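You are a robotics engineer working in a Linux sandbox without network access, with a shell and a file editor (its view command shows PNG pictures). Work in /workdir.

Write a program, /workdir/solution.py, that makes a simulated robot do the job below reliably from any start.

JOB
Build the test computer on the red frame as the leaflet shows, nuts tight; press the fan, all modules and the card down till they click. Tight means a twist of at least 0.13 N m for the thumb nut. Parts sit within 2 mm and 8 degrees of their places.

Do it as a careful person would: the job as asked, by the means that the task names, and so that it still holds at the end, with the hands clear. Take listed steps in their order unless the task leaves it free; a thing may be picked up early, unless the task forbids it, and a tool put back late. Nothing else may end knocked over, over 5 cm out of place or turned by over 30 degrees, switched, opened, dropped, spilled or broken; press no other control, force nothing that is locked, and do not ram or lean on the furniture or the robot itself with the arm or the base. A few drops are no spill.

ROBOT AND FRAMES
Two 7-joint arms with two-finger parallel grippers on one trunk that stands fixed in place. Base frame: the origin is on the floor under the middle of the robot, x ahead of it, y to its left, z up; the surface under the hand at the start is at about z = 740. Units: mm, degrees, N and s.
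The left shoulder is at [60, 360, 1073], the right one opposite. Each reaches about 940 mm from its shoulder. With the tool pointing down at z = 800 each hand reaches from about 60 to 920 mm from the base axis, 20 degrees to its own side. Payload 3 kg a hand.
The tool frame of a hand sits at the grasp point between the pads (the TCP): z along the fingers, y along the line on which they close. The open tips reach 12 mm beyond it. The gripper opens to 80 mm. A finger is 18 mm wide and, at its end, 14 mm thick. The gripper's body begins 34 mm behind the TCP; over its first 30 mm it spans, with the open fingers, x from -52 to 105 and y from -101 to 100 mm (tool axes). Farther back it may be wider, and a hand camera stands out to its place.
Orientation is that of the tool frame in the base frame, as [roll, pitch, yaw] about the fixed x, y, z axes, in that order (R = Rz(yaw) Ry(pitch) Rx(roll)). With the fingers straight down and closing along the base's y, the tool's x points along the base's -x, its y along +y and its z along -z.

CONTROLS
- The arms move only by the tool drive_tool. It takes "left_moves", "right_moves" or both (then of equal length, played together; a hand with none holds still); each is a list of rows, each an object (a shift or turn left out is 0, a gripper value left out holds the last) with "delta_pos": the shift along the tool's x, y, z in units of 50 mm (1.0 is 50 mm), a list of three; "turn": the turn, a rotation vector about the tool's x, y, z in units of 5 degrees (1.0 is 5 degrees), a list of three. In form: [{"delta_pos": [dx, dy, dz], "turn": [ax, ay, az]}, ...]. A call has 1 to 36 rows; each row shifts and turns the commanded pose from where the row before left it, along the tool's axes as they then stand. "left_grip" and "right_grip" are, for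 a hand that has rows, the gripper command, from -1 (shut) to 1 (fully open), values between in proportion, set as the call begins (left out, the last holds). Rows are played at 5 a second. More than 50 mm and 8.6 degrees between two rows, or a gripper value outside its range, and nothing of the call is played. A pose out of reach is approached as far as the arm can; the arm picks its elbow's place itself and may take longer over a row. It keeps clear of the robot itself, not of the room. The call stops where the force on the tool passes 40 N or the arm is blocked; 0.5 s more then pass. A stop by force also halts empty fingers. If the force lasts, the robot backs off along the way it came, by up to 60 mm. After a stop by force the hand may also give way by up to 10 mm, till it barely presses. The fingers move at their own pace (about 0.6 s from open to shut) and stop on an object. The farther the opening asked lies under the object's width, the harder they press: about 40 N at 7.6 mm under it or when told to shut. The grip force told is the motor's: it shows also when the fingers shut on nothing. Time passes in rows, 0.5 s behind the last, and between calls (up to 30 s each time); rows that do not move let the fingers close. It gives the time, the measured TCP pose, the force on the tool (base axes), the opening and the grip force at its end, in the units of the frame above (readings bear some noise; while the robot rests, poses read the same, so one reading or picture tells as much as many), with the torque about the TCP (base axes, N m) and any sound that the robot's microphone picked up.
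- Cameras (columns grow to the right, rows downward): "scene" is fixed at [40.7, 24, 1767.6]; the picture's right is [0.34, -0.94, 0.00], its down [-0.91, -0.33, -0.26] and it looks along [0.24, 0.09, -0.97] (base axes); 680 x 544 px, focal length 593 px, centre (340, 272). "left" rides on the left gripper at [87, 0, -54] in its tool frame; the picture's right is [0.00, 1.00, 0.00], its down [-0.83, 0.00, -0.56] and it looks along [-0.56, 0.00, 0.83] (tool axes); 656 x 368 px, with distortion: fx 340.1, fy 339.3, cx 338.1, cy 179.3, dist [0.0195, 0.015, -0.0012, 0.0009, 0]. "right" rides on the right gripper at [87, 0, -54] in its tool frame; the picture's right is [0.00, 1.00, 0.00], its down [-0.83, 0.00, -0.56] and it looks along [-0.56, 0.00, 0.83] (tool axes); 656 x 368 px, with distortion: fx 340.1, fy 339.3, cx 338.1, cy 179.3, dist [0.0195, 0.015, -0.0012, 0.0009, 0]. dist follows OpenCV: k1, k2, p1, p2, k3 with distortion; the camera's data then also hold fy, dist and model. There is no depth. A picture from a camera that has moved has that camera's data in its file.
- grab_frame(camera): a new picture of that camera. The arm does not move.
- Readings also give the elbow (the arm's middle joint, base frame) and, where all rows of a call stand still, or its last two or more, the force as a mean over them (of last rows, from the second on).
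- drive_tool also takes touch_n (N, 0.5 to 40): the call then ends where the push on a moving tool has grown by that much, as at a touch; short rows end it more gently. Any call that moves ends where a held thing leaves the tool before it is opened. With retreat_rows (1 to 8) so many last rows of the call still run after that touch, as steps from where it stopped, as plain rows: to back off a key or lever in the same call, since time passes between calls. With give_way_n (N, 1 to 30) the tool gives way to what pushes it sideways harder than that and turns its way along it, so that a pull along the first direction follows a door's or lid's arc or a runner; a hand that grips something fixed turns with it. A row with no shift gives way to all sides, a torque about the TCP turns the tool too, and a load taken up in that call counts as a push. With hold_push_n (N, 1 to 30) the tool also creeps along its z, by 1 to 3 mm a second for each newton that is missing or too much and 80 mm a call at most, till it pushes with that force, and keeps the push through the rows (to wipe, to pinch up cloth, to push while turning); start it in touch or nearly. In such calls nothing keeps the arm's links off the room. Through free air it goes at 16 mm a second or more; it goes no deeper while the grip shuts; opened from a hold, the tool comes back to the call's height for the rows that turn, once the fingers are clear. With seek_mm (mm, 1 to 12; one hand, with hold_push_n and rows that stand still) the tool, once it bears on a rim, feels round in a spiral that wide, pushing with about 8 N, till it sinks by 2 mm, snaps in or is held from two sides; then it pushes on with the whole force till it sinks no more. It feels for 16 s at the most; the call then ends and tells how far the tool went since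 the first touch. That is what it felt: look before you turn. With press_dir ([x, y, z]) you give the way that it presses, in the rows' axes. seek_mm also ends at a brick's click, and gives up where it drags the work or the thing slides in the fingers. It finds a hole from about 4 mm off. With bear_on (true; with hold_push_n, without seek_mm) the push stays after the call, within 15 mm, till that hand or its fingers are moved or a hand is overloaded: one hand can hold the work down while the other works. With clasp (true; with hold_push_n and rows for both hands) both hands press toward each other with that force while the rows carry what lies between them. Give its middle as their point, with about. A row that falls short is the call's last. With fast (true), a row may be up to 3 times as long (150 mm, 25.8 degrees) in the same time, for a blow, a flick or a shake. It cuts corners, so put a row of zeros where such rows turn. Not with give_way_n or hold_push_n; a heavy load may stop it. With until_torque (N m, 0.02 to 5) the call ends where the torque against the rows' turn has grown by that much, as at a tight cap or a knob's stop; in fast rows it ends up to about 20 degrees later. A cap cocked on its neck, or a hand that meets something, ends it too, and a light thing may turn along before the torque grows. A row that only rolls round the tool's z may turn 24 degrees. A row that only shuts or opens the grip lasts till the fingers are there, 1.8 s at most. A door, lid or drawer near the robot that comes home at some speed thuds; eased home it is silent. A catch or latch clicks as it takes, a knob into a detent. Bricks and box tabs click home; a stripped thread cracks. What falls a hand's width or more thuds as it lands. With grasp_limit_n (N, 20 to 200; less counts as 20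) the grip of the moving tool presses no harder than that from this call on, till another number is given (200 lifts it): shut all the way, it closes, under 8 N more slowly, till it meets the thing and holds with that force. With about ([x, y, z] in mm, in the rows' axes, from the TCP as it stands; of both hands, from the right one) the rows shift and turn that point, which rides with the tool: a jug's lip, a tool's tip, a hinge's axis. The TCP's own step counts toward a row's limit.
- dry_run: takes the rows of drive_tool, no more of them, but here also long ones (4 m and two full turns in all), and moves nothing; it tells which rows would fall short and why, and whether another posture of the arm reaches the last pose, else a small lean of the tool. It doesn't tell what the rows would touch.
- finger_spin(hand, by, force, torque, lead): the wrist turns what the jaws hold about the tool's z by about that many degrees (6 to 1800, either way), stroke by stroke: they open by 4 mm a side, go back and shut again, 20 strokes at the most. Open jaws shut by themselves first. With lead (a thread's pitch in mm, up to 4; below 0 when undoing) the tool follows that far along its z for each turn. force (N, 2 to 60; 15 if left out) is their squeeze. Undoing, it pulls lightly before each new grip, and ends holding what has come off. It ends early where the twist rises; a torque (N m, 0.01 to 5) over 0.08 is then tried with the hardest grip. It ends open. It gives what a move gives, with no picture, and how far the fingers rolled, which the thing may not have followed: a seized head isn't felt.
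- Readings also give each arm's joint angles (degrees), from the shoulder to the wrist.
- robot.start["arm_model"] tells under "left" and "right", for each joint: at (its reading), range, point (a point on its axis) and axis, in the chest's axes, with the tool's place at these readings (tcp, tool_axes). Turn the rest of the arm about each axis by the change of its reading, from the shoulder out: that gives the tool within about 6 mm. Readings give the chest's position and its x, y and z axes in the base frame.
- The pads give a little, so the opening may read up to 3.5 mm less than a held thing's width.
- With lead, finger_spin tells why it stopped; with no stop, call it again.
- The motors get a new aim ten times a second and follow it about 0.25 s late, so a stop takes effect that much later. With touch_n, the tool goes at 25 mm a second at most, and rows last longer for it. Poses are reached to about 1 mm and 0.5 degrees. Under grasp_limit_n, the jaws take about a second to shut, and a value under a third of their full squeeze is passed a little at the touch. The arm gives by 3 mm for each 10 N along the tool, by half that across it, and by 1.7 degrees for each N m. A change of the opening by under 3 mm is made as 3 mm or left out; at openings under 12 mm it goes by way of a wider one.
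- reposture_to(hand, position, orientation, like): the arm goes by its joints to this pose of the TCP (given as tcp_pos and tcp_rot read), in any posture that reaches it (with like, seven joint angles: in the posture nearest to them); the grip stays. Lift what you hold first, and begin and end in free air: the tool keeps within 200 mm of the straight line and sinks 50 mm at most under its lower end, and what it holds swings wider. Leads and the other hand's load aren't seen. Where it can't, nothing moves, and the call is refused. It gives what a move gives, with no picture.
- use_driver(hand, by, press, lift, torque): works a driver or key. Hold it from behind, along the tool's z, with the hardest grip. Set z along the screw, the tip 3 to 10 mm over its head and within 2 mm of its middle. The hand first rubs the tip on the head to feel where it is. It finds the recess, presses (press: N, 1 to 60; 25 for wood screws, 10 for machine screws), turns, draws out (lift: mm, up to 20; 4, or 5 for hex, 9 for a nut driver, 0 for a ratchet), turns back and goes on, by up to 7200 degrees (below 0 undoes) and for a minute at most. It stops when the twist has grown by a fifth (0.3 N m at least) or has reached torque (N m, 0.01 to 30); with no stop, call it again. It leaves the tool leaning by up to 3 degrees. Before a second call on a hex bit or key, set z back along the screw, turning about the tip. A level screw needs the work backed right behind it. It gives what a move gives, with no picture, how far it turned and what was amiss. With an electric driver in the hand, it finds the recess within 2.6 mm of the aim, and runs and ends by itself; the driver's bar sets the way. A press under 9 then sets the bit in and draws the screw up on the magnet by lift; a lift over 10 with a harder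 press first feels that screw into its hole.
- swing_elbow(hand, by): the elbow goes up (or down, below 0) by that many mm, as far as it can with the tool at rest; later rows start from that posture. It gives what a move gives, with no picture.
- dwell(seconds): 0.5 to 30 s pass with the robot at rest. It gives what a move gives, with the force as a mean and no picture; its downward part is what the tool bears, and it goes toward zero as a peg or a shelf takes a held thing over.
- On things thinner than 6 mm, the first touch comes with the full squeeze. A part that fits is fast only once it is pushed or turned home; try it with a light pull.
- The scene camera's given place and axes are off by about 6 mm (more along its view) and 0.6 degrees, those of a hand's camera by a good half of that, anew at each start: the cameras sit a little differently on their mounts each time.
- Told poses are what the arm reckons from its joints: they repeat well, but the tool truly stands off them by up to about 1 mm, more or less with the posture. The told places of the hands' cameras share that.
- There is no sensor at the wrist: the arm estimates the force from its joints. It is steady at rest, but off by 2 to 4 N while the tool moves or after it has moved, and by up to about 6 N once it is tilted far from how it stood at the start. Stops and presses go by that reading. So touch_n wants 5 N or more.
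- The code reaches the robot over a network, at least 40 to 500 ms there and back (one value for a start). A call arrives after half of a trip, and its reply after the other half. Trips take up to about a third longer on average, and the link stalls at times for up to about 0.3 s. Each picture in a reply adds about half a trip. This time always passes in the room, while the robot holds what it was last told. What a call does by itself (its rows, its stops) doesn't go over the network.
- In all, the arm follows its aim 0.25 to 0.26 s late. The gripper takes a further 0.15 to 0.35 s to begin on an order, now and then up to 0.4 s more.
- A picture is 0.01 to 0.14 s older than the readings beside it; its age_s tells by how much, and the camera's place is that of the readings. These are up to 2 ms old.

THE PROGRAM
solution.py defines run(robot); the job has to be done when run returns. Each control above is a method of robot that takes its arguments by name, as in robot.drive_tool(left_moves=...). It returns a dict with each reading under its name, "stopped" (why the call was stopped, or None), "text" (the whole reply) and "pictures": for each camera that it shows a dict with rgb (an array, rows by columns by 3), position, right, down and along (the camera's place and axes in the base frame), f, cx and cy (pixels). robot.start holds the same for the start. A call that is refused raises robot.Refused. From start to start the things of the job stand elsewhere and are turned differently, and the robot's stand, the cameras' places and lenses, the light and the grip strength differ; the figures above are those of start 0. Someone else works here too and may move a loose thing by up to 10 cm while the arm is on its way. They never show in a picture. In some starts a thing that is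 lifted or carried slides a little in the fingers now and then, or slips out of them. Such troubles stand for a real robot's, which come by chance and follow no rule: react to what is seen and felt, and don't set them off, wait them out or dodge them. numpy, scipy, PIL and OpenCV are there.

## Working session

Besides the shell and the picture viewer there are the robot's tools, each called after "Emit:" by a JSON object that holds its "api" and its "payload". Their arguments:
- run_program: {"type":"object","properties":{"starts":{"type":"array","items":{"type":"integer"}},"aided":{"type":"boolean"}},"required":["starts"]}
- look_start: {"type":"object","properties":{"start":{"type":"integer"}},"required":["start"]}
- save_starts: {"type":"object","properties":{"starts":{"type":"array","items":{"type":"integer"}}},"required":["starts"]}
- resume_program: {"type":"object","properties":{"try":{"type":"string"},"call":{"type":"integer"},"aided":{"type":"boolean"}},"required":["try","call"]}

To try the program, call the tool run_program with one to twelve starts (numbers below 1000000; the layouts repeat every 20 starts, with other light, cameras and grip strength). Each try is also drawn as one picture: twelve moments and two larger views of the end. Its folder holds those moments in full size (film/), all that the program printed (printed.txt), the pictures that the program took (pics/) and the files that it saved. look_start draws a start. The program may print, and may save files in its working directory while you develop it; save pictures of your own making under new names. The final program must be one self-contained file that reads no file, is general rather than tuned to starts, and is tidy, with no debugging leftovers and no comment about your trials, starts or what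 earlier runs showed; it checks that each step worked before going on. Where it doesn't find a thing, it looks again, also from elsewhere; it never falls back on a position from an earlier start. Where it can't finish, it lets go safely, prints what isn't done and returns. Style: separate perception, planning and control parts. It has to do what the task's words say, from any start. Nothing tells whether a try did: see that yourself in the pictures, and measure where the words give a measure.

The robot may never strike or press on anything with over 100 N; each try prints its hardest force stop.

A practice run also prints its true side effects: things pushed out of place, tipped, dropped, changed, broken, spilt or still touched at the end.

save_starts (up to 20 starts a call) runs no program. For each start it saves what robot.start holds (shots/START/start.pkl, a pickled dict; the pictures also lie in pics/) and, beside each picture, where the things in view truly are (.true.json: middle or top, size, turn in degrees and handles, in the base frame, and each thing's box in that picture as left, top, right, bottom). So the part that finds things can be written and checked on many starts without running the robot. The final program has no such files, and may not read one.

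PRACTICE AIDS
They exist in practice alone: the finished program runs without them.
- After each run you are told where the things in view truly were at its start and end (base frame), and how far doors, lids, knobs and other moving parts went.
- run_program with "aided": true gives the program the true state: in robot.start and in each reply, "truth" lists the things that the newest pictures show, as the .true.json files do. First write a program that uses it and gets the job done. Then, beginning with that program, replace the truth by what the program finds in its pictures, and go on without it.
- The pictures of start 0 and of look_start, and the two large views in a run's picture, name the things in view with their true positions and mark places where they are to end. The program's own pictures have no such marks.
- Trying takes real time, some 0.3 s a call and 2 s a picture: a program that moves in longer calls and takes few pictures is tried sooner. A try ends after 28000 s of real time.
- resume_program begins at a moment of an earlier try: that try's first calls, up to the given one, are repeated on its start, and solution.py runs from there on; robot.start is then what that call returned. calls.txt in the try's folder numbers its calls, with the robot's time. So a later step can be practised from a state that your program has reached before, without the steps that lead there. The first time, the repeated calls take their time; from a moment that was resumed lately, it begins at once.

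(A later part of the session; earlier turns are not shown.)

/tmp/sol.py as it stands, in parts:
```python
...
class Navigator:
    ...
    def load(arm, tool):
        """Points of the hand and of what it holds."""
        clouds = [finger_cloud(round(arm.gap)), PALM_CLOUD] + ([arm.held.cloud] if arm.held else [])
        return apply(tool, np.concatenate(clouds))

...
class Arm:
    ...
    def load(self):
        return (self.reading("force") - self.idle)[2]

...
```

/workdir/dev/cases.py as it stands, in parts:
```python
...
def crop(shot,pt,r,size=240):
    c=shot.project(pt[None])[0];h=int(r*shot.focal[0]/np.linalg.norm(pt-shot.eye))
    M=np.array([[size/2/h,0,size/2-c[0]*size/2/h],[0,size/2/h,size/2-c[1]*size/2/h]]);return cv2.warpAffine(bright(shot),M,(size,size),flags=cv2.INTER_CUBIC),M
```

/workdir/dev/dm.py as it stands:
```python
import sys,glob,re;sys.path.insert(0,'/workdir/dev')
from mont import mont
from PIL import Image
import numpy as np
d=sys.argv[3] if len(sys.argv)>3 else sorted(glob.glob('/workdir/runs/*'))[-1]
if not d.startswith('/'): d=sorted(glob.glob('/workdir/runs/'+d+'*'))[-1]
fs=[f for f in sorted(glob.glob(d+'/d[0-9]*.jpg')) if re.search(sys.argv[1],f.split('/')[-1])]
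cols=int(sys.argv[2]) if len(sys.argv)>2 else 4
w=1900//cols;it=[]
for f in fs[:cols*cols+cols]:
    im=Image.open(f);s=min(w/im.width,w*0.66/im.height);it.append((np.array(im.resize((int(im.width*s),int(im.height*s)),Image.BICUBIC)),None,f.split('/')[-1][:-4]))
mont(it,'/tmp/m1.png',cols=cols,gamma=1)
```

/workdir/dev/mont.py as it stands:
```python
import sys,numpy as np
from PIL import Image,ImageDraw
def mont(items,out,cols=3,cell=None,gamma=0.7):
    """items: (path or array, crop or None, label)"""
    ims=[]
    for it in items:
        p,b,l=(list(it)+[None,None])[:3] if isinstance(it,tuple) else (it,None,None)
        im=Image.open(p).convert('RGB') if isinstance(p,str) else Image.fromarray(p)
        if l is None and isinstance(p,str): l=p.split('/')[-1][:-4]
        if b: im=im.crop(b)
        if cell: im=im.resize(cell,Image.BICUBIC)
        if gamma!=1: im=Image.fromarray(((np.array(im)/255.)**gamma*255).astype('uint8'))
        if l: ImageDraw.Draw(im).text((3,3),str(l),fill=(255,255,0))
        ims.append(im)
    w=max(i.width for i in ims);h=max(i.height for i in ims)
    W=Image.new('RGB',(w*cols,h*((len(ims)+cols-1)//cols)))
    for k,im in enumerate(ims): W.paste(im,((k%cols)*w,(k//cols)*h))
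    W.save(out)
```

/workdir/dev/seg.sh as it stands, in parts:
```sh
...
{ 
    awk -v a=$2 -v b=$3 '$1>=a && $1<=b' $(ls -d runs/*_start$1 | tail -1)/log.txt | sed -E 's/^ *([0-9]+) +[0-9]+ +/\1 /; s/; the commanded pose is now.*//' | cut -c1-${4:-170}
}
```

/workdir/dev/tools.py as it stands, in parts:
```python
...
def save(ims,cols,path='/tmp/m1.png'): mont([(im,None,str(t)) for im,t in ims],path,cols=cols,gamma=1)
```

```bash
cd /workdir; cat src/56_grasping.py
```

```text
# ----------------------------------------------------------------------------
# Planning, third part: how a part gets from where it lies to its seat
# ----------------------------------------------------------------------------

ON_ITS_SIDE = 20  # the cost of each quarter turn by which a part that is set down still has to be righted


class Grip:
    """A pinch with the tool's pose in the part's axes, which keeps clear of the ground by being lifted."""

    def __init__(self, pinch, pose, cost, lift=0.0):
        self.pinch, self.pose, self.cost, self.lift = pinch, pose, cost, lift
        self.openings = [min(max(pinch.width + spare, 13), WIDEST) for spare in (13, 6)]
        self.release = min(max(pinch.width + 2.5, 12.5), WIDEST)


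def grips(part):
    """The grips from above on a part as it lies, the best first."""
    found, twists = [], [turn("y", tilt) @ turn("z", flip) for tilt in np.arange(-180, 180, 7.5) for flip in (0, 180)]
    for pinch, twist in itertools.product(part.kind.pinches, twists):
        tool = backed(part.pose @ pinch.pose @ twist, pinch.depth)
        if tool[2, 2] < -0.67 and abs(tool[2, 1]) < 0.45:
            lean, upward = lean_of(tool), unit(UP - tool[:3, 1] * tool[2, 1])
            askew = min(angle_between(tool[:3, 2], sense * axis) for axis in part.pose[:3, :3].T for sense in (1, -1))
            leeway = max(lean / 9, askew / 6.5 * part.kind.thin, np.linalg.norm(part.pose[2, :3] * pinch.leeway))
            for lift in np.arange(0, 1.6 + leeway + pinch.low, 1.5) if askew < 4 or not pinch.square else ():
                pose = inverse(part.pose) @ shift(*lift * upward) @ tool
                found.append(Grip(pinch, pose, pinch.cost + 0.4 * lift + (lean / 25) ** 2 + 4 * tool[2, 1] ** 2, lift))
    return sorted(found, key=lambda grip: grip.cost)


def righting(kind, grip):
    """The cost and the tool's pitch for setting a part down as upright as it can be left.

    A round part may be let go while it still leans, as it then tips over by itself.
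    """
    best, hand = (np.inf, None), np.r_[finger_cloud(round(grip.openings[1])), PALM_CLOUD + (0, 0, 3)]
    for pitch in np.arange(-45, 48, 3.75):
        tool = turn("y", pitch) @ DOWN
        part = Part(kind, tool @ inverse(grip.pose))
        part.pose = part.upturned
        quarters = round(part.tilt / 90) * kind.round
        lean = part.slope if kind.thin else abs(part.tilt - 90 * quarters)
        cost = ON_ITS_SIDE * quarters + 12 * kind.thin + (lean / 8) ** 2
        if cost < best[0] and lean < (21 if kind.round else 8):
            if apply(tool, hand)[:, 2].min() > part.cloud[:, 2].min() + 0.5:
                best = cost, pitch
    return best


def ways_down(part):
    """The grips with which a part can be set down, each with the cost and the tool's pitch for that."""
    options = [(*righting(part.kind, grip), grip) for grip in grips(part)
               if abs((part.pose @ grip.pose)[2, 1]) < 0.15 or not part.kind.round or abs(part.tilt - 90) > 70]
    return sorted((option for option in options if option[0] < np.inf), key=lambda option: option[0] + option[2].cost)


class Plan:
    """Who takes a part with which grip and opening, and where it is to go.

    It goes to its seat, or else to a pose on the mat (rest), or else to a pose in the air (meeting), where the
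    other hand goes on by a second plan.
    """

    def __init__(self, cost, arm=None, grip=None, opening=None, rest=None, meeting=None, second=None):
        self.cost, self.arm, self.grip, self.opening = cost, arm, grip, opening
        self.rest, self.meeting, self.second = rest, meeting, second


class Planner:
    def __init__(self, navigator):
        self.scene, self.arms, self.strain = navigator.scene, navigator.arms, navigator.strain
        self.failed = []  # arms and tool poses with which a part could not be taken

    @staticmethod
    def crowding(tool, gap, obstacles, least=0.3):
        """From 0 for a hand with room to infinity for one that would touch something."""
        free = hand_room(tool, gap, obstacles)
        return np.inf if free < least else 0.8 * max(2 - free, 0) + 0.1 * max(6 - free, 0)

    def taking(self, arm, part, grip, obstacles=None):
        """The cost of taking a part, and the opening to come with."""
        tool, obstacles = part.pose @ grip.pose, obstacles or self.scene.obstacles(part)
        closing = hand_room(tool, grip.pinch.width, obstacles)
        if closing < 0.2:
            return np.inf, None
        cost = grip.cost + 2 * max(1.5 - closing, 0) + self.strain(arm, tool) + 0.7 * arm.parked
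        for other, pose in self.failed:
            step = difference(tool, pose)
            cost += (np.linalg.norm(step[:3]) < 20) * (3 * (other is arm) + 2 * (np.linalg.norm(step[3:]) < 20))
        if cost < np.inf:
            cost += 0.5 * self.strain(arm, backed(tool, HOVER))
        if cost < np.inf and hand_room(tool, grip.openings[1], [part]) > 0.3:
            crowding, opening = min((self.crowding(tool, opening, obstacles) + extra, opening)
                                    for opening, extra in zip(grip.openings, (0, 0.8)))
            if crowding < np.inf and all(hand_room(backed(tool, back), opening, obstacles) > 1 for back in (25, HOVER)):
                return cost + crowding, opening
        return np.inf, None

    def seating(self, arm, grip, step, start=None, part=None, slack=0):
        """The cost of putting a part in its seat, and the turn in which it goes there."""
        seat, options = self.scene.seat(step), []
        for alike in step.kind.alike:
            tool = seat @ alike @ grip.pose
            lean = angle_between(tool[:3, 2], -seat[:3, 2])
            if lean <= grip.pinch.lean + slack * (grip.pinch.lean > 0):
                twist = 0 if start is None else np.linalg.norm(difference(tool, start)[3:]) / 200
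                options.append(((lean / 12) ** 2 + twist, alike, tool))
        best = np.inf, None
        for cost, alike, tool in sorted(options, key=lambda option: option[0]):
            if cost < best[0]:
                cost += self.strain(arm, tool)
            if cost < best[0] - 0.2:
                cost += self.crowding(tool, grip.pinch.width - 1, self.scene.obstacles(part), -0.5)
            if cost < best[0] - 0.2 and self.strain(arm, raised(tool, HOVER)) < np.inf:
                best = cost, alike
        turning = self.strain(arm, seat @ shift(z=15) @ turn("z", 90) @ DOWN) if step.fastening == "screw" else 0
        return best[0] + turning, best[1]

    def plan(self, part, step):
        """The best way to get a part into its seat, or a step nearer to it."""
        if part.kind is CELLS and part.slope < 45:
            return self.lift_cell(part, step)
        best = self.direct(part, step)
        if best.cost > 12 and part.kind.thin:
            best = min(best, self.hand_over(part, step), key=lambda plan: plan.cost)
        if best.cost > (25 if part.kind.thin else 12):
            best = min(best, self.set_down(part, step), key=lambda plan: plan.cost)
        return best

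    def lift_cell(self, part, step):
        """A lying cell is the same all round, so it is given the spin in which it is best handed over."""
        options, start = [], part.pose
        for angle in range(0, 360, 20):
            part.pose = start @ cell_spin(angle)
            options.append((self.hand_over(part, step, min([plan.cost for plan, _ in options], default=np.inf)), part.pose))
        plan, part.pose = min(options, key=lambda option: option[0].cost)
        return plan

    def direct(self, part, step):
        best = Plan(np.inf)
        usable = [grip for grip in grips(part)
                  if min(lean_of(alike @ grip.pose) for alike in part.kind.alike) <= grip.pinch.lean]
        for tried, grip in enumerate(usable):
            if grip.cost + 0.02 * tried >= best.cost - 0.3:
                break
            for arm in self.arms:
                cost, opening = self.taking(arm, part, grip)
                if cost < best.cost - 0.2:
                    cost += self.seating(arm, grip, step, part.pose @ grip.pose, part)[0]
                    best = min(best, Plan(cost, arm, grip, opening), key=lambda plan: plan.cost)
        return best

    def regrip(self, arm, part):
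        """How to take hold of a part in its seat, to turn it."""
        best, obstacles = Plan(np.inf), self.scene.obstacles(part)
        for grip in grips(part):
            if grip.pinch.cost == 0 and lean_of(grip.pose) <= min(grip.pinch.lean, 8):
                tool, opening = part.pose @ grip.pose, grip.openings[1]
                if hand_room(tool, opening, obstacles) < 0.3:
                    opening = grip.pinch.width + 2.5
                cost = grip.cost + self.strain(arm, tool) + np.linalg.norm(difference(tool, arm.pose)[3:]) / 100
                cost += self.crowding(tool, opening, obstacles, -1.5)
                best = min(best, Plan(cost, arm, grip, opening), key=lambda plan: plan.cost)
        return best

    def pressing(self, arm, part):
        """The best pose for shut fingertips that lie across the top of a part in its seat."""
        obstacles, top = self.scene.obstacles(part), part.pose @ shift(z=part.shape.bounds[1, 2] + TIPS)
        return min((top @ turn("z", yaw) @ DOWN for yaw in (90, -90, 60, -60, 120, -120)),
                   key=lambda tool: self.strain(arm, tool) + self.crowding(tool, 0, obstacles, -1)
                   + np.linalg.norm(difference(tool, arm.pose)[3:]) / 200)

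    def free_places(self, part):
        """Places on the mat with room for a part, the best first."""
        points = apply(self.scene.mat.pose, [(x, y, -10) for x in range(-300, 361, 15) for y in range(-170, 101, 15)])
        obstacles = self.scene.obstacles(part, self.scene.mat)
        size = part.shape.radius if part.kind.round else np.median(np.diff(part.shape.bounds, axis=0)) / 2
        free = np.min([body.distance(points + (0, 0, z)) for body in obstacles for z in (8, 30)], 0) - size
        edge = np.min([points[:, :2] - points[:, :2].min(0), points[:, :2].max(0) - points[:, :2]], (0, 2))
        reach = np.array([np.linalg.norm((points - arm.kinematics.shoulder)[:, :2], axis=1) for arm in self.arms])
        usable = (free > 14) & (edge + 8 > size) & ((reach > 340) & (reach < 680)).any(0)
        order = np.argsort(np.linalg.norm(points - part.middle, axis=1) / 15 - np.minimum(free, 50))
        places = []
        for point in points[order][usable[order]]:
            if len(places) < 8 and all(np.linalg.norm(point - other) > 50 for other in places):
                places.append(point)
        return places

    def resting(self, arm, part, grip, pitch, places, sequel=lambda rest: 0):
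        """The cost of setting a part down, with that of what is to follow, and its pose as it is let go."""
        best, obstacles = (np.inf, None), self.scene.obstacles(part)
        for rank, point in enumerate(places):
            for yaw in yaws(30):
                rest = Part(part.kind, yaw @ turn("y", pitch) @ DOWN @ inverse(grip.pose))
                rest.pose = shift(*point - (*rest.middle[:2], rest.cloud[:, 2].min())) @ rest.pose
                tool = rest.pose @ grip.pose
                cost = 0.3 * rank + self.strain(arm, tool)
                if cost < best[0] - 0.3 and room(rest.cloud, self.scene.obstacles(part, self.scene.mat)) < 6:
                    continue
                if cost < best[0] - 0.3:
                    cost += self.crowding(tool, grip.openings[1], obstacles) + self.strain(arm, raised(tool, HOVER))
                if cost < best[0] - 0.3:
                    best = min(best, (cost + sequel(rest), rest.pose), key=lambda entry: entry[0])
            if best[0] < 0.3 * rank + 3:
                break
        return best

    def way_back(self, arm):
        """A pose in which the held part can be let go."""
        kind, grip = arm.held.kind, arm.grip
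        for pose in [self.scene.free_stand(kind), arm.home] if edge_on(arm.held) else [arm.home]:
            tool = pose @ grip.pose
            if self.strain(arm, tool) + self.crowding(tool, grip.openings[1], self.scene.obstacles(), -1) < np.inf:
                return pose
        part = Part(kind, arm.home)
        return self.resting(arm, part, grip, righting(part.kind, grip)[1] or 0, self.free_places(part))[1]

    def onward(self, part, step, stance):
        """Arms and grips that bring a part on from the way it rests, each with the cost of what follows."""
        if part.kind.thin:
            return [(giver, grip, second.cost) for giver, taker in itertools.permutations(self.arms)
                    for second in self.seconds(taker, part, step) if lean_of(second.grip.pose) < 1
                    for grip in grips(stance)[:90] if self.closeness(grip, second.grip) < 4]
        if stance.tilt > 45:
            return [(arm, grip, max(cost % ON_ITS_SIDE + grip.cost - 8, 0)) for cost, _, grip in ways_down(stance)
                    for arm in self.arms if cost < ON_ITS_SIDE * round(stance.tilt / 90)]
        tops = [grip for grip in grips(stance) if grip.pinch.lean > 0][:12]
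        seatings = [min(self.seating(arm, grip, step, part=part)[0] for grip in tops[:2]) for arm in self.arms]
        return [(arm, grip, cost) for grip in tops for arm, cost in zip(self.arms, seatings)]

    def sequel(self, part, step):
        """A function that tells how hard it is to go on with a part once it has been set down in some pose."""
        ways = {}

        def cost_after(rest):
            later = Part(part.kind, rest.pose)
            later.pose = settled(later, self.scene)
            stance = tuple(np.round(later.pose[2, :3]))
            if stance not in ways:
                ways[stance] = self.onward(part, step, later)
            for arm, grip, more in ways[stance]:
                cost = more + self.taking(arm, later, grip, self.scene.obstacles(part))[0] - grip.cost
                if cost < 8:
                    return cost / 2
            return np.inf

        return cost_after

    def set_down(self, part, step):
        """A way to put a part on the mat, where it is more upright or easier to reach."""
        best, places, sequel = Plan(np.inf), self.free_places(part), self.sequel(part, step)
        for cost, pitch, grip in ways_down(part) if places else ():
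            if 6 + cost + grip.cost >= best.cost - 4:
                break
            for arm in self.arms:
                taking, opening = self.taking(arm, part, grip)
                if 6 + cost + taking < best.cost - 2:
                    more, rest = self.resting(arm, part, grip, pitch, places, sequel)
                    best = min(best, Plan(6 + cost + taking + more, arm, grip, opening, rest), key=lambda plan: plan.cost)
        return best

    def seconds(self, taker, part, step):
        """Plans for an arm to take a part by its top from the other hand and to seat it, the best first."""
        plans = [Plan(grip.cost + self.seating(taker, grip, step, part=part)[0], taker, grip, grip.openings[0])
                 for grip in grips(Part(part.kind, np.eye(4)))
                 if lean_of(grip.pose) <= grip.pinch.lean and grip.cost < grip.pinch.cost + 0.4]
        return sorted((plan for plan in plans if plan.cost < np.inf), key=lambda plan: plan.cost)

    def hand_over(self, part, step, limit=np.inf):
        """A way for one hand to lift a thin part and for the other to take it by its top, if it costs less than limit."""
        best = Plan(limit)
        for giver, taker in itertools.permutations(self.arms):
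            seconds = None
            for grip in grips(part):
                if 8 + grip.cost >= best.cost - 1:
                    break
                taking, opening = self.taking(giver, part, grip)
                if 8 + taking >= best.cost - 1:
                    continue
                seconds = self.seconds(taker, part, step) if seconds is None else seconds
                for second in seconds:
                    cost = 8 + taking + second.cost
                    if cost < best.cost - 0.5:
                        cost += self.closeness(grip, second.grip)
                    if cost < best.cost - 0.5:
                        more, meeting = self.meeting(giver, grip, taker, second.grip)
                        if cost + more < best.cost:
                            best = Plan(cost + more, giver, grip, opening, meeting=meeting, second=second)
        return best if best.arm else Plan(np.inf)

    @staticmethod
    def closeness(first, second):
        """From 0 for two hands on one part that keep well apart to infinity, also as one comes and the other goes."""
        least = 6
        for coming, going, gap in ((0, 0, first.pinch.width), (20, 0, first.pinch.width), (HOVER, 0, first.pinch.width),
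                                   (0, 20, first.openings[1]), (0, HOVER, first.openings[1])):
            least = min(least, hand_room(backed(second.pose, coming), second.openings[0],
                                         hand_bodies(backed(first.pose, going), gap)))
            if least < 1.5:
                return np.inf
        return 6 - least

    def meeting(self, giver, first, taker, second):
        """The cost of the best pose in the air for a part that both hands hold, each leaning in from its own side."""
        a, b = first.pose[:3, 2], second.pose[:3, 2]
        across = unit(taker.kinematics.shoulder - giver.kinematics.shoulder)
        middle = (giver.kinematics.shoulder + taker.kinematics.shoulder) / 2
        upright = frame_from(across, -UP, (0, 0, 0)) @ inverse(frame_from(a - b, a + b, first.pose[:3, 3]))
        best = np.inf, None
        for ahead, yaw, roll, pitch in itertools.product((400, 330), (0, -25, 25), (0, -18, 18), (0, -25, 25)):
            pose = shift(middle[0] + ahead, middle[1], CARRYING_HEIGHT + 50) @ turn([roll, pitch, yaw]) @ upright
            cost = (abs(yaw) + abs(roll) + abs(pitch)) / 60
            for (arm, grip), back in itertools.product(((giver, first), (taker, second)), (0, 2 * HOVER)):
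                if cost < best[0]:
                    cost += 0.5 * self.strain(arm, backed(pose @ grip.pose, back))
            if cost < best[0] and min(hand_room(pose @ grip.pose, 20, self.scene.obstacles()) for grip in (first, second)) > 7:
                best = cost, pose
        return best
```

```bash
cd /workdir; cat src/55_planning.py; sed -n '445,452p' runs/036_start200/calls.txt | cut -c1-250; grep -i -A6 "side effect" runs/036_start200/printed.txt | head
```

```text
# ----------------------------------------------------------------------------
# Planning, second part: room for the hand, and ways through the air
# ----------------------------------------------------------------------------

CARRYING_HEIGHT = FRAME_TOP + 110  # of the lowest point of the hand and its load
HOVER = 50.0


def room(points, obstacles, enough=16.0):
    """The least distance from the points to the obstacles, or enough if there is more."""
    middle = points.mean(0)
    reach = np.sqrt(((points - middle) ** 2).sum(1).max())
    for body in obstacles:
        low, high = body.shape.bounds + [[-enough], [enough]]
        inward = inverse(body.pose)
        if np.linalg.norm(np.clip(apply(inward, middle), low, high) - apply(inward, middle)) < reach:
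            local = apply(inward, points)
            for axis in (2, 1, 0):
                local = local[(local[:, axis] > low[axis]) & (local[:, axis] < high[axis])]
            if len(local):
                enough = min(enough, body.shape.distance(local).min())
    return enough


def hand_room(tool, gap, obstacles):
    """The room that a hand has, with twice as much asked for the palm as for the fingers."""
    return min(room(apply(tool, finger_cloud(round(gap))), obstacles), room(apply(tool, PALM_CLOUD), obstacles) / 2)


def hand_bodies(tool, gap):
    return [Body(PALM, tool), Body(fingers(round(gap)), tool)]


def lean_of(tool):
    return angle_between(tool[:3, 2], -UP)


def aimed(arm, target, distance, pitch, yaw):
    """The tool pose with this pitch and yaw in which an arm's camera looks at a target."""
    tool = turn("z", yaw) @ turn("y", pitch) @ DOWN
    camera = tool @ arm.mount
    return placed(tool, target - camera[:3, 2] * distance - camera[:3, 3])


class Navigator:
    """Knows where the arms can go."""

    def __init__(self, scene, arms):
        self.scene, self.arms, self.strains = scene, arms, {}
        self.columns = [Body(COLUMN, shift(*arm.kinematics.shoulder)) for arm in arms]

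    def cramped(self, arm, tool):
        """Whether the hand would come too near an arm's column, or the wrist too near the other shoulder."""
        wrist = backed(tool, 160)[:3, 3]
        return (any(np.linalg.norm(wrist - other.kinematics.shoulder) < 235 for other in self.arms if other is not arm)
                or room(apply(tool, PALM_CLOUD), self.columns, 1) < -5)

    def strain(self, arm, tool):
        """From 0 for an easy pose of the arm to infinity for one out of reach."""
        if any(np.linalg.norm(difference(tool, pose) * (1, 1, 0.4, 2, 2, 1)) < 30 for pose in arm.barred):
            return np.inf
        key = arm.side, np.round(tool, 2).tobytes()
        if key not in self.strains:
            ease = arm.kinematics.posture(tool)[1]
            far = max(np.linalg.norm((tool[:3, 3] - arm.kinematics.shoulder)[:2]) - 620, 0) / 120
            across = max(max(340 - np.linalg.norm((tool[:3, 3] - other.kinematics.shoulder)[:2]), 0) / 12
                         for other in self.arms if other is not arm)
            cost = max(16 - ease, 0) * 0.25 + far + across
            self.strains[key] = np.inf if ease < 5 or self.cramped(arm, tool) else cost
        return self.strains[key]

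    def viewpoint(self, arm, target, distance, pitch=34, yaw=0):
        """A tool pose from which the hand's camera looks at a target, as near to that pitch and yaw as can be."""
        changes = itertools.product(range(-40, 41, 10), range(-180, 180, 15))
        for lean, twist in sorted(changes, key=lambda change: 2 * abs(change[0]) + abs(change[1])):
            tool = aimed(arm, target, distance, pitch + lean, yaw + twist)
            if self.strain(arm, tool) < 3 and room(self.load(arm, tool), self.scene.obstacles()) > 15:
                return tool
        return None

    @staticmethod
    def load(arm, tool):
        """Points of the hand and of what it holds."""
        clouds = [finger_cloud(round(arm.gap)), PALM_CLOUD] + ([arm.held.cloud] if arm.held else [])
        return apply(tool, np.concatenate(clouds))

    def free(self, arm, tools, least):
        obstacles = self.scene.obstacles()
        obstacles += [body for other in self.arms if other is not arm for body in hand_bodies(other.pose, other.gap)]
        return all(room(self.load(arm, tool), obstacles) > least for tool in tools)

    def clear(self, arm, start, goal):
        """Whether the straight way between two poses is free."""
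        return self.free(arm, poses_between(start, goal, int(np.linalg.norm(difference(goal, start)) / 20) + 1)[1:], 6)

    def straight(self, arm, goal):
        """Whether a pose is near enough to be gone to in a straight line."""
        angles = arm.kinematics.posture(goal)[0]
        return angles is not None and np.abs(angles - arm.angles).max() < 30 and self.clear(arm, arm.pose, goal)

    def perch(self, arm, tool):
        """A pose at the carrying height, from which the way down to this one is straight and free."""
        height = max(CARRYING_HEIGHT - self.load(arm, tool)[:, 2].min(), 0)
        ways = [unit((tool[:3, 3] - other.kinematics.shoulder) * (1, 1, 0)) for other in self.arms]
        for out, way in itertools.product((0, 25, -25, 50, -50, 80, -80), ways):
            perch = shift(*out * way + height * UP) @ tool
            if self.strain(arm, perch) < np.inf and (out == 0 or self.clear(arm, tool, perch)):
                return perch
        return raised(tool, height)

    def porch(self, arm, tool):
        """A pose farther from the trunk, where the arm has more room to swing, with a straight way to this one."""
        for out in (150, 100, 50):
            porch = shift(out, 0, 30) @ tool
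            if tool[0, 3] < 420 and self.strain(arm, porch) < np.inf and self.clear(arm, tool, porch):
                return porch
        return tool

    def routes(self, arm, goal):
        """Lists of poses by which the arm's joints can swing it to a goal, the shortest first."""
        shoulder = arm.kinematics.shoulder
        stations = [shift(*shoulder) @ turn("z", bearing(point - shoulder)) @ shift(430, 0, -50) @ DOWN
                    for point in (goal[:3, 3], arm.pose[:3, 3])]
        for route in ([goal], [stations[0], goal], [stations[1], goal], [*stations[::-1], goal]):
            angles = [arm.angles] + [arm.kinematics.posture(tool)[0] for tool in route]
            if all(entry is not None for entry in angles) and self.free(arm, [
                    arm.kinematics.tool_at(between) for first, second in zip(angles, angles[1:])
                    for between in np.linspace(first, second, 16)[1:-1]], 15):
                yield route
445 1124.1 s reposture_to
446 1124.2 s grab_frame
447 1130.9 s reposture_to
448 1133.1 s reposture_to
449 1134.2 s drive_tool
450 1138.6 s drive_tool
451 1140.8 s reposture_to
452 1143.7 s reposture_to
```

View /workdir/shots/0/pics/000_scene.png

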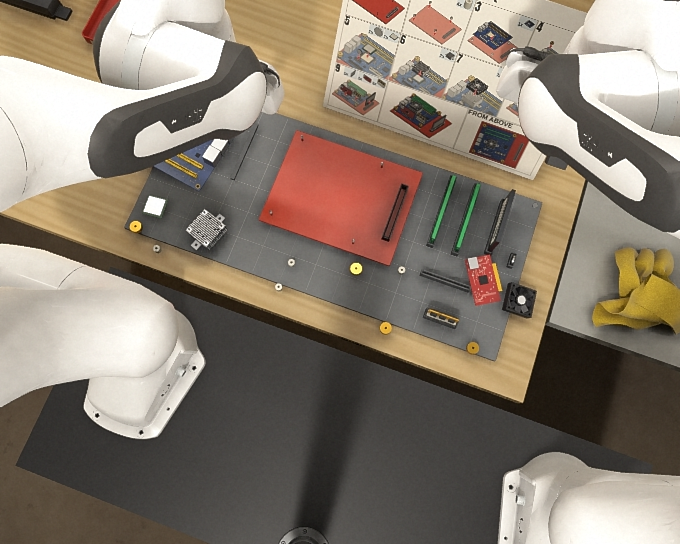

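```bash
cd /workdir; python3 - <<'P'
import json,glob
own=('nylon spacer','thumb nut','blue main board','processor','alloy heat sink','test drive','clock cell','cooler fan','green memory module','power module','network card')
for k in range(20):
    seen={};fr=None
    for f in sorted(glob.glob(f'shots/{k}/pics/*.true.json')):
        d=json.load(open(f))
        for t in (d if isinstance(d,list) else d.get('things',d)):
            if t['name'] not in own: seen[t['name']]=t
    print(k,[(n,t.get('centre') or t.get('top'),t.get('size')) for n,t in seen.items()])
P
python3 dev/dm.py 2>/dev/null; ls runs/036_start200/pics | sed -n '1,400p' | grep -E "^(44|45)" | head
```

```text
0 []
1 []
2 []
3 []
4 []
5 []
6 []
7 []
8 []
9 []
10 []
11 []
12 []
13 []
14 []
15 []
16 []
17 []
18 []
19 []
440_left.json
440_left.png
450_left.json
450_left.png
452_left.json
452_left.png
```

```bash
cd /workdir; python3 - <<'P'
from PIL import Image
ims=[Image.open(f'shots/{k}/pics/000_scene.png').convert('RGB').crop((340,0,680,400)).resize((272,320)) for k in range(20)]
W=Image.new('RGB',(272*7,320*3))
for i,im in enumerate(ims): W.paste(im,(272*(i%7),320*(i//7)))
W.save('/tmp/m1.png')
P
ls runs/036_start200/pics | awk -F_ '$1+0>=100' | wc -l; ls runs/036_start200/film | head -3; grep -c . runs/036_start200/calls.txt; tail -5 runs/036_start200/printed.txt | cut -c1-300
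```

```text
352
00_0s.png
01_68s.png
02_100s.png
933
Stopped: the computer is not where it was. Not put in: card, power module.
```

View /tmp/m1.png

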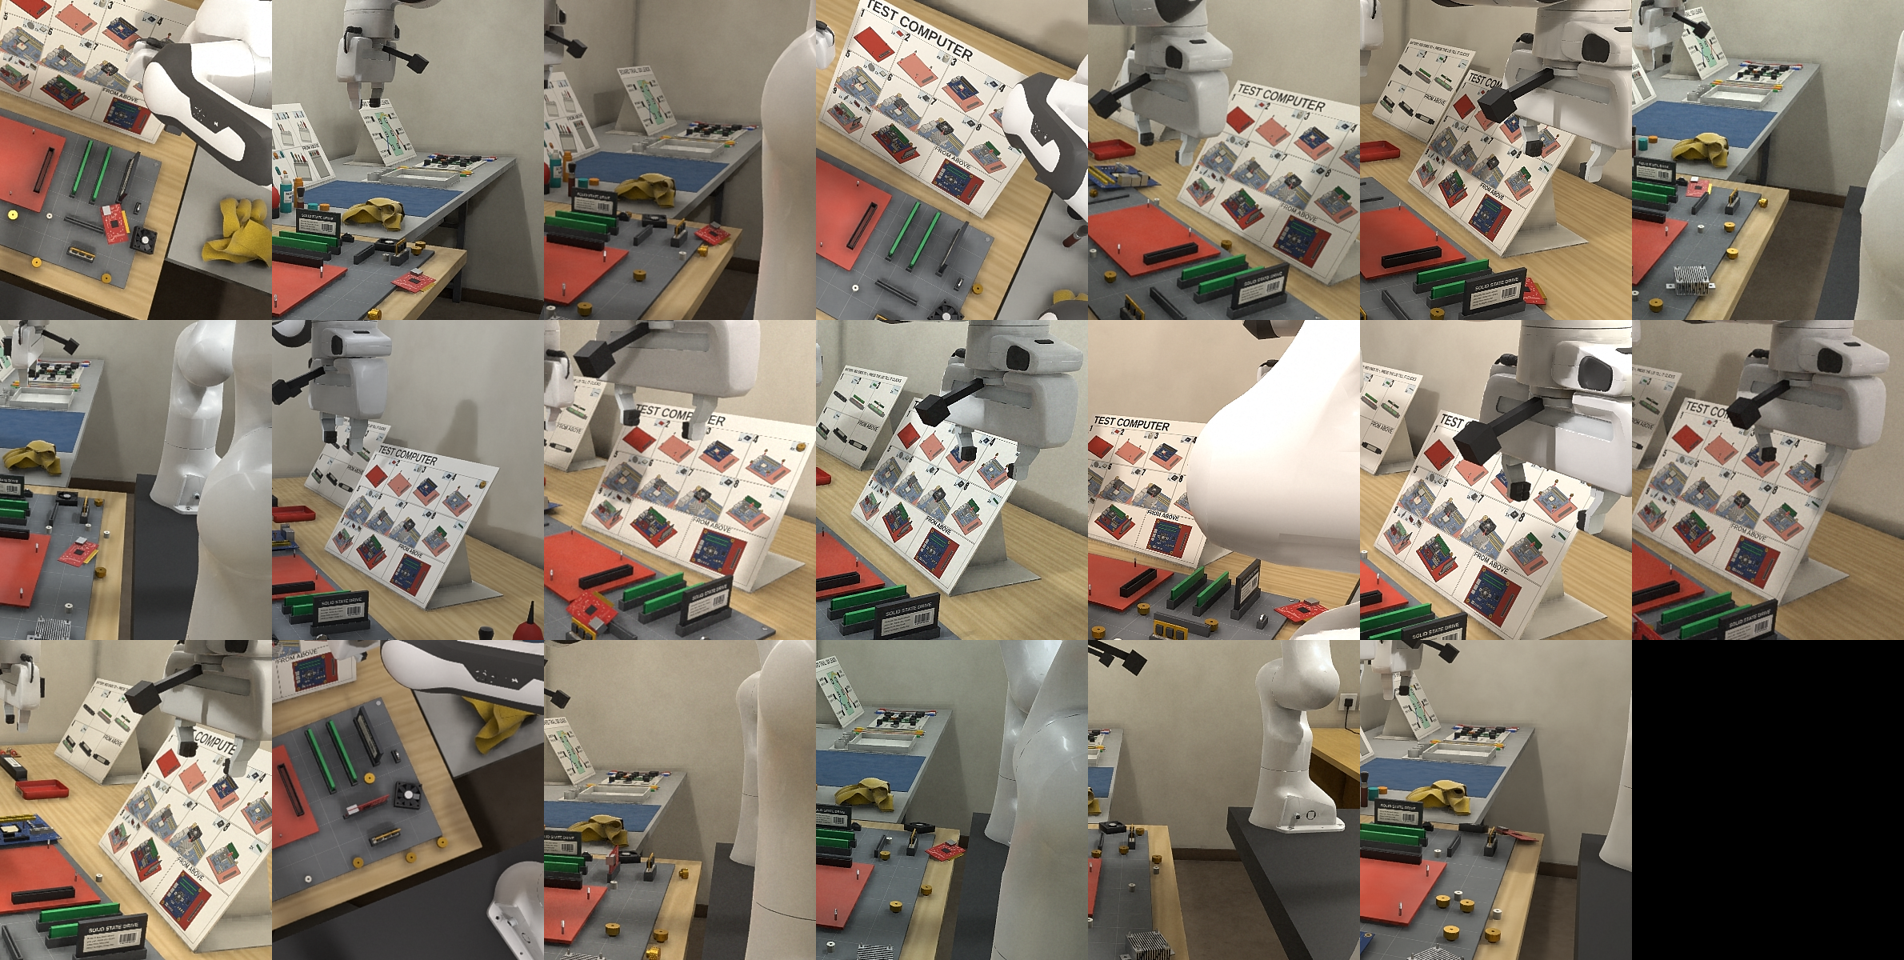

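```bash
cd /workdir; s(){ awk -v a=$2 -v b=$3 '$1+0>=a && $1+0<=b' runs/036_start$1/log.txt | sed -E 's/^ *([0-9]+) +[0-9]+ +/\1 /; s/; the commanded pose is now.*//' | cut -c1-${4:-190}; }; s 202 350 412 | head -40; echo; s 204 345 392 | head -40
```

```text
352 held 0.65 [-0.2  0.1 -0.2 -0.  -0.4  0. ] [-0.1  0.1  9.7] 
352 base board 0.79 [ 0.7 -1.1  0.2 -0.1] total [ 3.3 -3.3  0.4  0.1]
354 held 0.73 [ 0.1  0.  -0.1 -0.   0.1  0. ] [-0.   0.1  9.6] 
354 base board 0.65 [ 0.   0.1  0.  -0. ] total [ 3.3 -3.2  0.4  0.1]
358 touch_down 1 left 11.1 (0.1 -0.0|-0.2 -0.1 -0.12)  -> left 3.6 (-0.8 -0.0|-0.2 -0.1 -0.22) F[0.2 0.4 1.5] gap 17.7
361 stroke True [ 400.3   -1.9  796.2 -159.    84.    -0. ] F[1.5 1.3 1.1] gap 18.2 [-0.04, 0.01, 0.01]
366 stroke True [ 400.1   -2.1  794.7 -145.   106.5   -0.2] F[0.5 1.6 0.6] gap 18.2 [-0.1, 0.06, 0.01]
368 stroke True [ 399.7   -1.6  794.7 -142.3  110.     0.5] F[-0.3  4.5  0.2] gap 18.2 [-0.05, 0.26, 0.23]
371 stroke True [ 400.1   -2.4  793.8  142.3 -109.8   -0.1] F[0.7 1.5 0.1] gap 18.2 [-0.11, 0.18, 0.0]
373 stroke True [ 400.4   -2.8  793.7 -141.6  111.1   -0. ] F[-2.1  0.8  0.5] gap 18.2 [-0.32, 0.08, 0.04]
378 stroke True [ 399.7   -1.6  792.9 -142.   110.4    0. ] F[-1.2  2.5  0. ] gap 19.3 [0.0, 0.15, 0.13]
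382 stroke True [ 400.    -1.9  791.6 -141.2  111.3    0.4] F[-0.8  3.2 -0.5] gap 18.2 [-0.1, 0.0, 0.03]
384 ! finger_spin ['fingers rolled: 199.0', 'strokes: 3', 'stopped: the grip shut on nothing']
385 ! finger_spin ['fingers rolled: 0.0', 'strokes: 0', 'stopped: the jaws are shut, and hold nothing']
386 ! finger_spin ['fingers rolled: 0.0', 'strokes: 0', 'stopped: the jaws are shut, and hold nothing']
388 TROUBLE Trouble the thumb nut does not get fast
392 base board 0.81 [-0.9 10.8 -0.2 -3.4] total [ 2.4  7.6  0.2 -3.3]
392 sits True 0.64 [-0.2  0.2  0.1] t0.2 
397 closed gap 18.6 [-0.3  0.4 -0.1] F [0.3 2.3 1.4]
400 ! finger_spin ['fingers rolled: 268.0', 'strokes: 4', 'stopped: the twist at the wrist rose to the torque asked for']
403 base board 0.73 [-0.5  0.2  0.1 -0.1] total [ 1.9  7.8  0.4 -3.4]
403 sits True 0.58 [0.  0.3 0. ] t0.2 
403 === step 9 processor real 1645
403 take processor [340.8 359.5 757.5] t3 left cost 3.5 lean 10 open 51  
407 reloc processor 0.82 [ 0.   1.2 -0.2  0.   0.  -0.6] t3 
409 reloc processor 0.66 [ 0.   0.1 -0.1  0.1  0.   0. ] t3 

348 stroke True [ 491.9  105.3  796.3 -170.4   57.7   -0.1] F[-0.4  2.2  2.6] gap 19.1 [-0.08, 0.0, -0.07]
350 stroke True [ 492.4  104.8  795.2 -147.8  102.6    0.1] F[-4.9  0.2  2.1] gap 18.2 [0.09, -0.22, 0.03]
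353 stroke True [ 492.1  105.8  794.7 -144.6  107.2   -0.2] F[-2.1  0.9  3.1] gap 18.2 [0.09, 0.09, -0.01]
355 stroke True [ 492.3  104.6  794.9 -143.2  108.7   -0.1] F[-3.7  1.9  1.9] gap 17.7 [0.22, -0.03, 0.16]
358 stroke True [ 492.1  104.7  793.1  143.4 -108.8    0.6] F[-1.4  0.2  1.5] gap 19.1 [0.07, 0.07, -0.11]
363 stroke True [ 491.9  105.   792.6  143.1 -109.2   -0.4] F[-0.2 -2.3  2.6] gap 18.2 [0.31, -0.08, 0.08]
365 stroke True [ 491.1  105.3  793.5  142.3 -110.2   -0.2] F[-3.8  1.7  2.6] gap 17.7 [0.0, 0.12, -0.01]
367 ! finger_spin ['fingers rolled: 150.0', 'strokes: 2', 'stopped: the grip shut on nothing']
368 ! finger_spin ['fingers rolled: 0.0', 'strokes: 0', 'stopped: the jaws are shut, and hold nothing']
369 ! finger_spin ['fingers rolled: 0.0', 'strokes: 0', 'stopped: the jaws are shut, and hold nothing']
371 TROUBLE Trouble the thumb nut does not get fast
375 base board 0.78 [-8.9  7.6  0.2 -5.8] total [-12.7  11.5   0.5  -6.6]
375 sits True 0.64 [ 0.3 -0.6  0.1] t0.6 
380 closed gap 18.4 [-0.   0.3  0.5] F [-0.2 -2.1  2.3]
383 ! finger_spin ['fingers rolled: 64.0', 'strokes: 4', 'stopped: the twist at the wrist rose to the torque asked for']
386 base board 0.79 [-0.4  0.2 -0.4 -0.4] total [-13.1  11.8   0.1  -7. ]
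386 sits True 0.60 [ 0.5 -0.7  0.2] t0.2 
386 === step 9 processor real 1619
386 take processor [441.  460.5 758.8] t1 left cost 1.1 lean 1 open 51  
390 reloc processor 0.56 [ 0.3 -0.8 -0.2 -0.   0.  -0. ] t1 
392 reloc processor 0.55 [-0.1  0.6 -0.6 -0.   0.   0.2] t1 
```

```bash
cd /workdir; s(){ awk -v a=$2 -v b=$3 '$1+0>=a && $1+0<=b' runs/036_start$1/log.txt | sed -E 's/^ *([0-9]+) +[0-9]+ +/\1 /; s/; the commanded pose is now.*//' | cut -c1-${4:-190}; }; s 203 80 104 | head -20; echo; s 203 358 374 | head -20
```

```text
80 closed gap 10.7 [ 0.3 -0.1 -0.2] F [-1.   0.1 -0.3]
85 held 0.61 [-0.5 -0.  -0.6 -0.   0.5  0. ] [-0.6 -0.   9.2] 
85 base frame 0.68 [-0.5 -0.2  0.  -0. ] total [ 0.6 -0.4  0.9 -0.1]
87 held 0.60 [ 0.3  0.  -0.3 -0.  -0.2  0. ] [-0.3 -0.   9. ] 
87 base frame 0.71 [-0.  -0.1 -0.1  0. ] total [ 0.5 -0.5  0.8 -0. ]
89 touch_down 1 left 22.8 (0.3 -0.0|0.0 0.2 0.11)  -> left -0.2 (0.1 -0.1|0.0 0.2 0.11) F[-0.8  0.2  2. ] gap 10.7
93 base frame 0.78 [-0.2  0.  -0.1 -0. ] total [ 0.4 -0.5  0.7 -0.1]
93 sits True 0.80 [-0.4 -0.   0.7] t0.4 
93 === step 3 spacer real 396
93 take spacer [227.3 128.9 745.2] t89 left cost 34.1 lean 14 open 25 rest 
96 ! drive_tool ['left hand out of reach, approached as far as the arm can: row 3 (row 3: joint 4, 7 at its end (1 is at the shoulder); short by 26.']
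96 TROUBLE Trouble the left hand was stopped on its way
96 take spacer [227.3 128.9 745.2] t89 left cost 37.6 lean 14 open 25 rest 
100 reloc spacer 0.22 [ 2.2 -6.7  0.  -0.  -0.   0.9] t90 
102 reloc spacer 0.08 [ 0.  -0.   0.   0.  -0.  -0.1] t90 
102 TROUBLE Lost the spacer is not where it was seen

358 take processor [271.3  53.8 749.5] t0 left cost 5.9 lean 7 open 51  
362 reloc processor 0.75 [ 0.5 -1.   0.8 -1.   2.7 -0.4] t2 
364 reloc processor 0.53 [ 0.2  0.1 -0.1  0.2 -0.9 -0. ] t2 
368 closed gap 36.0 [-0.1  0.1  0.9] F [ 0.4 -0.6 -0.5]
369 ! drive_tool ['stopped in row 2 (left hand): the force on the tool passed its limit at 40 N (the readings are from after the stop); the commanded']
369 TROUBLE Trouble the left hand was stopped on its way
370 held 0.47 [ 0.6  0.3  0.4 -0.   1.4  0.1] [-0.1  0.3 15.1] 
374 held 0.54 [ 0.3 -0.2  0.2 -0.1 -1.4 -0.1] [ 0.2  0.  15.4] 
374 base board 0.69 [ 0.2 -0.5  0.7 -0.1] total [-0.4 -2.8  1.  -0. ]
```

```bash
cd /workdir; for f in runs/0[2-4]*/log.txt; do awk -v f=$f '/=== step/{st=$5} /finger_spin/{n[st]++; if ($0~/shut on nothing/) print f,"step",st,"NOTHING"; } END{}' $f; done; grep -h finger_spin runs/03[2-9]*/log.txt | sed -E 's/.*rolled: ([0-9.]+).*strokes: ([0-9]+).*stopped: (.{20}).*/\1\/\2 \3/' | awk '{printf "%s ", $1} END{print ""}'; cat src/27_hand.py; for k in 200 201 202 203 204 205 206 207; do echo -n "$k: "; awk '/=== step/{st=$5} /base board/{if(st>=5&&st<=8) l[st]=$0} END{for(i=5;i<=8;i++){s=l[i]; sub(/.*total/,"",s); printf "%s ",s}; print ""}' runs/036_start$k/log.txt; done
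```

```text
runs/032_start129/log.txt step 8 NOTHING
runs/032_start132/log.txt step 7 NOTHING
runs/036_start202/log.txt step 8 NOTHING
runs/036_start204/log.txt step 8 NOTHING
268.0/5 240 241 242 305.0/4 335 336 229.0/4 261.0/4 194.0/4 409.0/6 194.0/4 368 170.0/2 0.0/0 750.0/8 1020.0/8 241 856.0/7 0.0/1 0.0/0 0.0/0 270.0/4 265.0/4 244.0/4 244.0/4 212 192.0/4 201.0/4 148.0/3 335 474.0/5 154.0/4 335.0/6 313 312.0/8 206.0/4 186.0/4 218.0/4 228.0/4 199.0/3 0.0/0 0.0/0 268.0/4 238.0/4 243.0/5 281 812.0/7 248.0/4 193.0/5 228.0/4 202.0/4 150.0/2 0.0/0 0.0/0 64.0/4 270.0/4 229.0/5 280 281 149.0/3 248.0/4 334.0/6 213.0/4 270 271 12.0/2 165.0/5 174.0/4 265.0/4 392.0/5 431 171.0/3 
# The hand, in the tool's axes.
WIDEST = 80.0
TIPS = 12.0  # how far the fingertips reach beyond the TCP


def on_finger(side, gap, pieces):
    return [solid for x, across, *rest in pieces
            for solid in box(x, sorted(side * (gap / 2 + y) for y in across), *rest)]


@functools.lru_cache(64)
def fingers(gap):
    slices = [(9, 14, (3, TIPS)), (9.5, 14.5, (-4, 3)), (10, 18, (-10, -4)), (10.5, 22, (-18, -10)), (10.5, 26, (-34, -18))]
    return Shape(*[on_finger(side, gap, [(x, (0, y), z, "black", False) for x, y, z in slices]) for side in (-1, 1)])


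@functools.lru_cache(64)
def finger_cloud(gap):
    return fingers(gap).surface(3.5)


# The gripper's body, the camera on its bracket, and the wrist.
PALM = Shape(*[box(x, y, z, "white", False) for x, y, z in [
    (17, 101, (-44, -34)), (30, 101, (-100, -44)), ((-52, -30), 20, (-78, -38)), ((30, 80), 14, (-100, -60)),
    ((86, 104), 16, (-85, -44)), ((74, 114), 16, (-85, -58)), (50, 50, (-260, -100)), ((-72, 0), (-78, 0), (-165, -115))]])
PALM_CLOUD = PALM.surface(7.0)

# The sides of the open fingertips that the hand's camera sees.
FINGER_FACES = [Shape(on_finger(side, WIDEST, [
    ((8.98, 9), (1.5, 9.2), (-4, 9.3), "black", True), ((8.98, 9), (9.2, 14.3), (-4, 9.3), "white", True),
    ((8.98, 9), (-2, 1.5), (-7, 9.3), "black", False), ((8.98, 9), (1.5, 9.2), (-7, -4), "black", False),
    ((8.98, 9), (9.2, 14.3), (-7, -4), "white", False)])) for side in (-1, 1)]
200:  [ 0.   0.4 -0.6  0. ]  [ 0.2  0.5 -0.3  0.2]  [ 0.5  0.2 -0.3  0.3]  [-0.2 -0.  -0.6  0.5] 
201:  [ 0.5 -0.4 -0.2 -0.3]  [-0.3  0.1  0.5 -0.4]  [-0.7 -0.1  0.6 -0.1]  [-0.4  0.4  0.5 -0.1] 
202:  [ 0.6 -1.9  0.6 -0.2]  [ 2.  -2.3  0.4  0.2]  [ 2.6 -2.2  0.2  0.3]  [ 1.9  7.8  0.4 -3.4] 
203:  [ 1.2 -0.8  1.3 -0.5]  [ 1.2 -1.6  1.  -0.8]  [-0.1 -2.   1.2 -0.3]  [-0.6 -2.2  0.3  0.1] 
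204:  [-1.7  2.8  0.  -0.9]  [-3.   3.7  0.4 -1.1]  [-3.4  3.8  0.3 -1. ]  [-13.1  11.8   0.1  -7. ] 
205:  [ 0.7 -1.2  0.5 -0.5]  [-0.6 -1.2  0.1 -0.9]  [-1.8 -1.9  0.7  0.1]  [-2.7  2.9  0.7 -1.8] 
206:  [ 1.2 -0.9  0.8 -0.5]  [ 1.1 -1.5  0.3 -0.6]  [ 0.9 -1.6  0.3 -0.4]  [ 1.6 -1.6  0.2 -0.2] 
207:  [-0.2 -1.3  0.4 -0.4]  [ 1.1 -2.6  0.5 -0.6]  [ 1.  -1.6  0.4 -0.5]  [ 0.8 -2.7  0.7 -0.2] 
```

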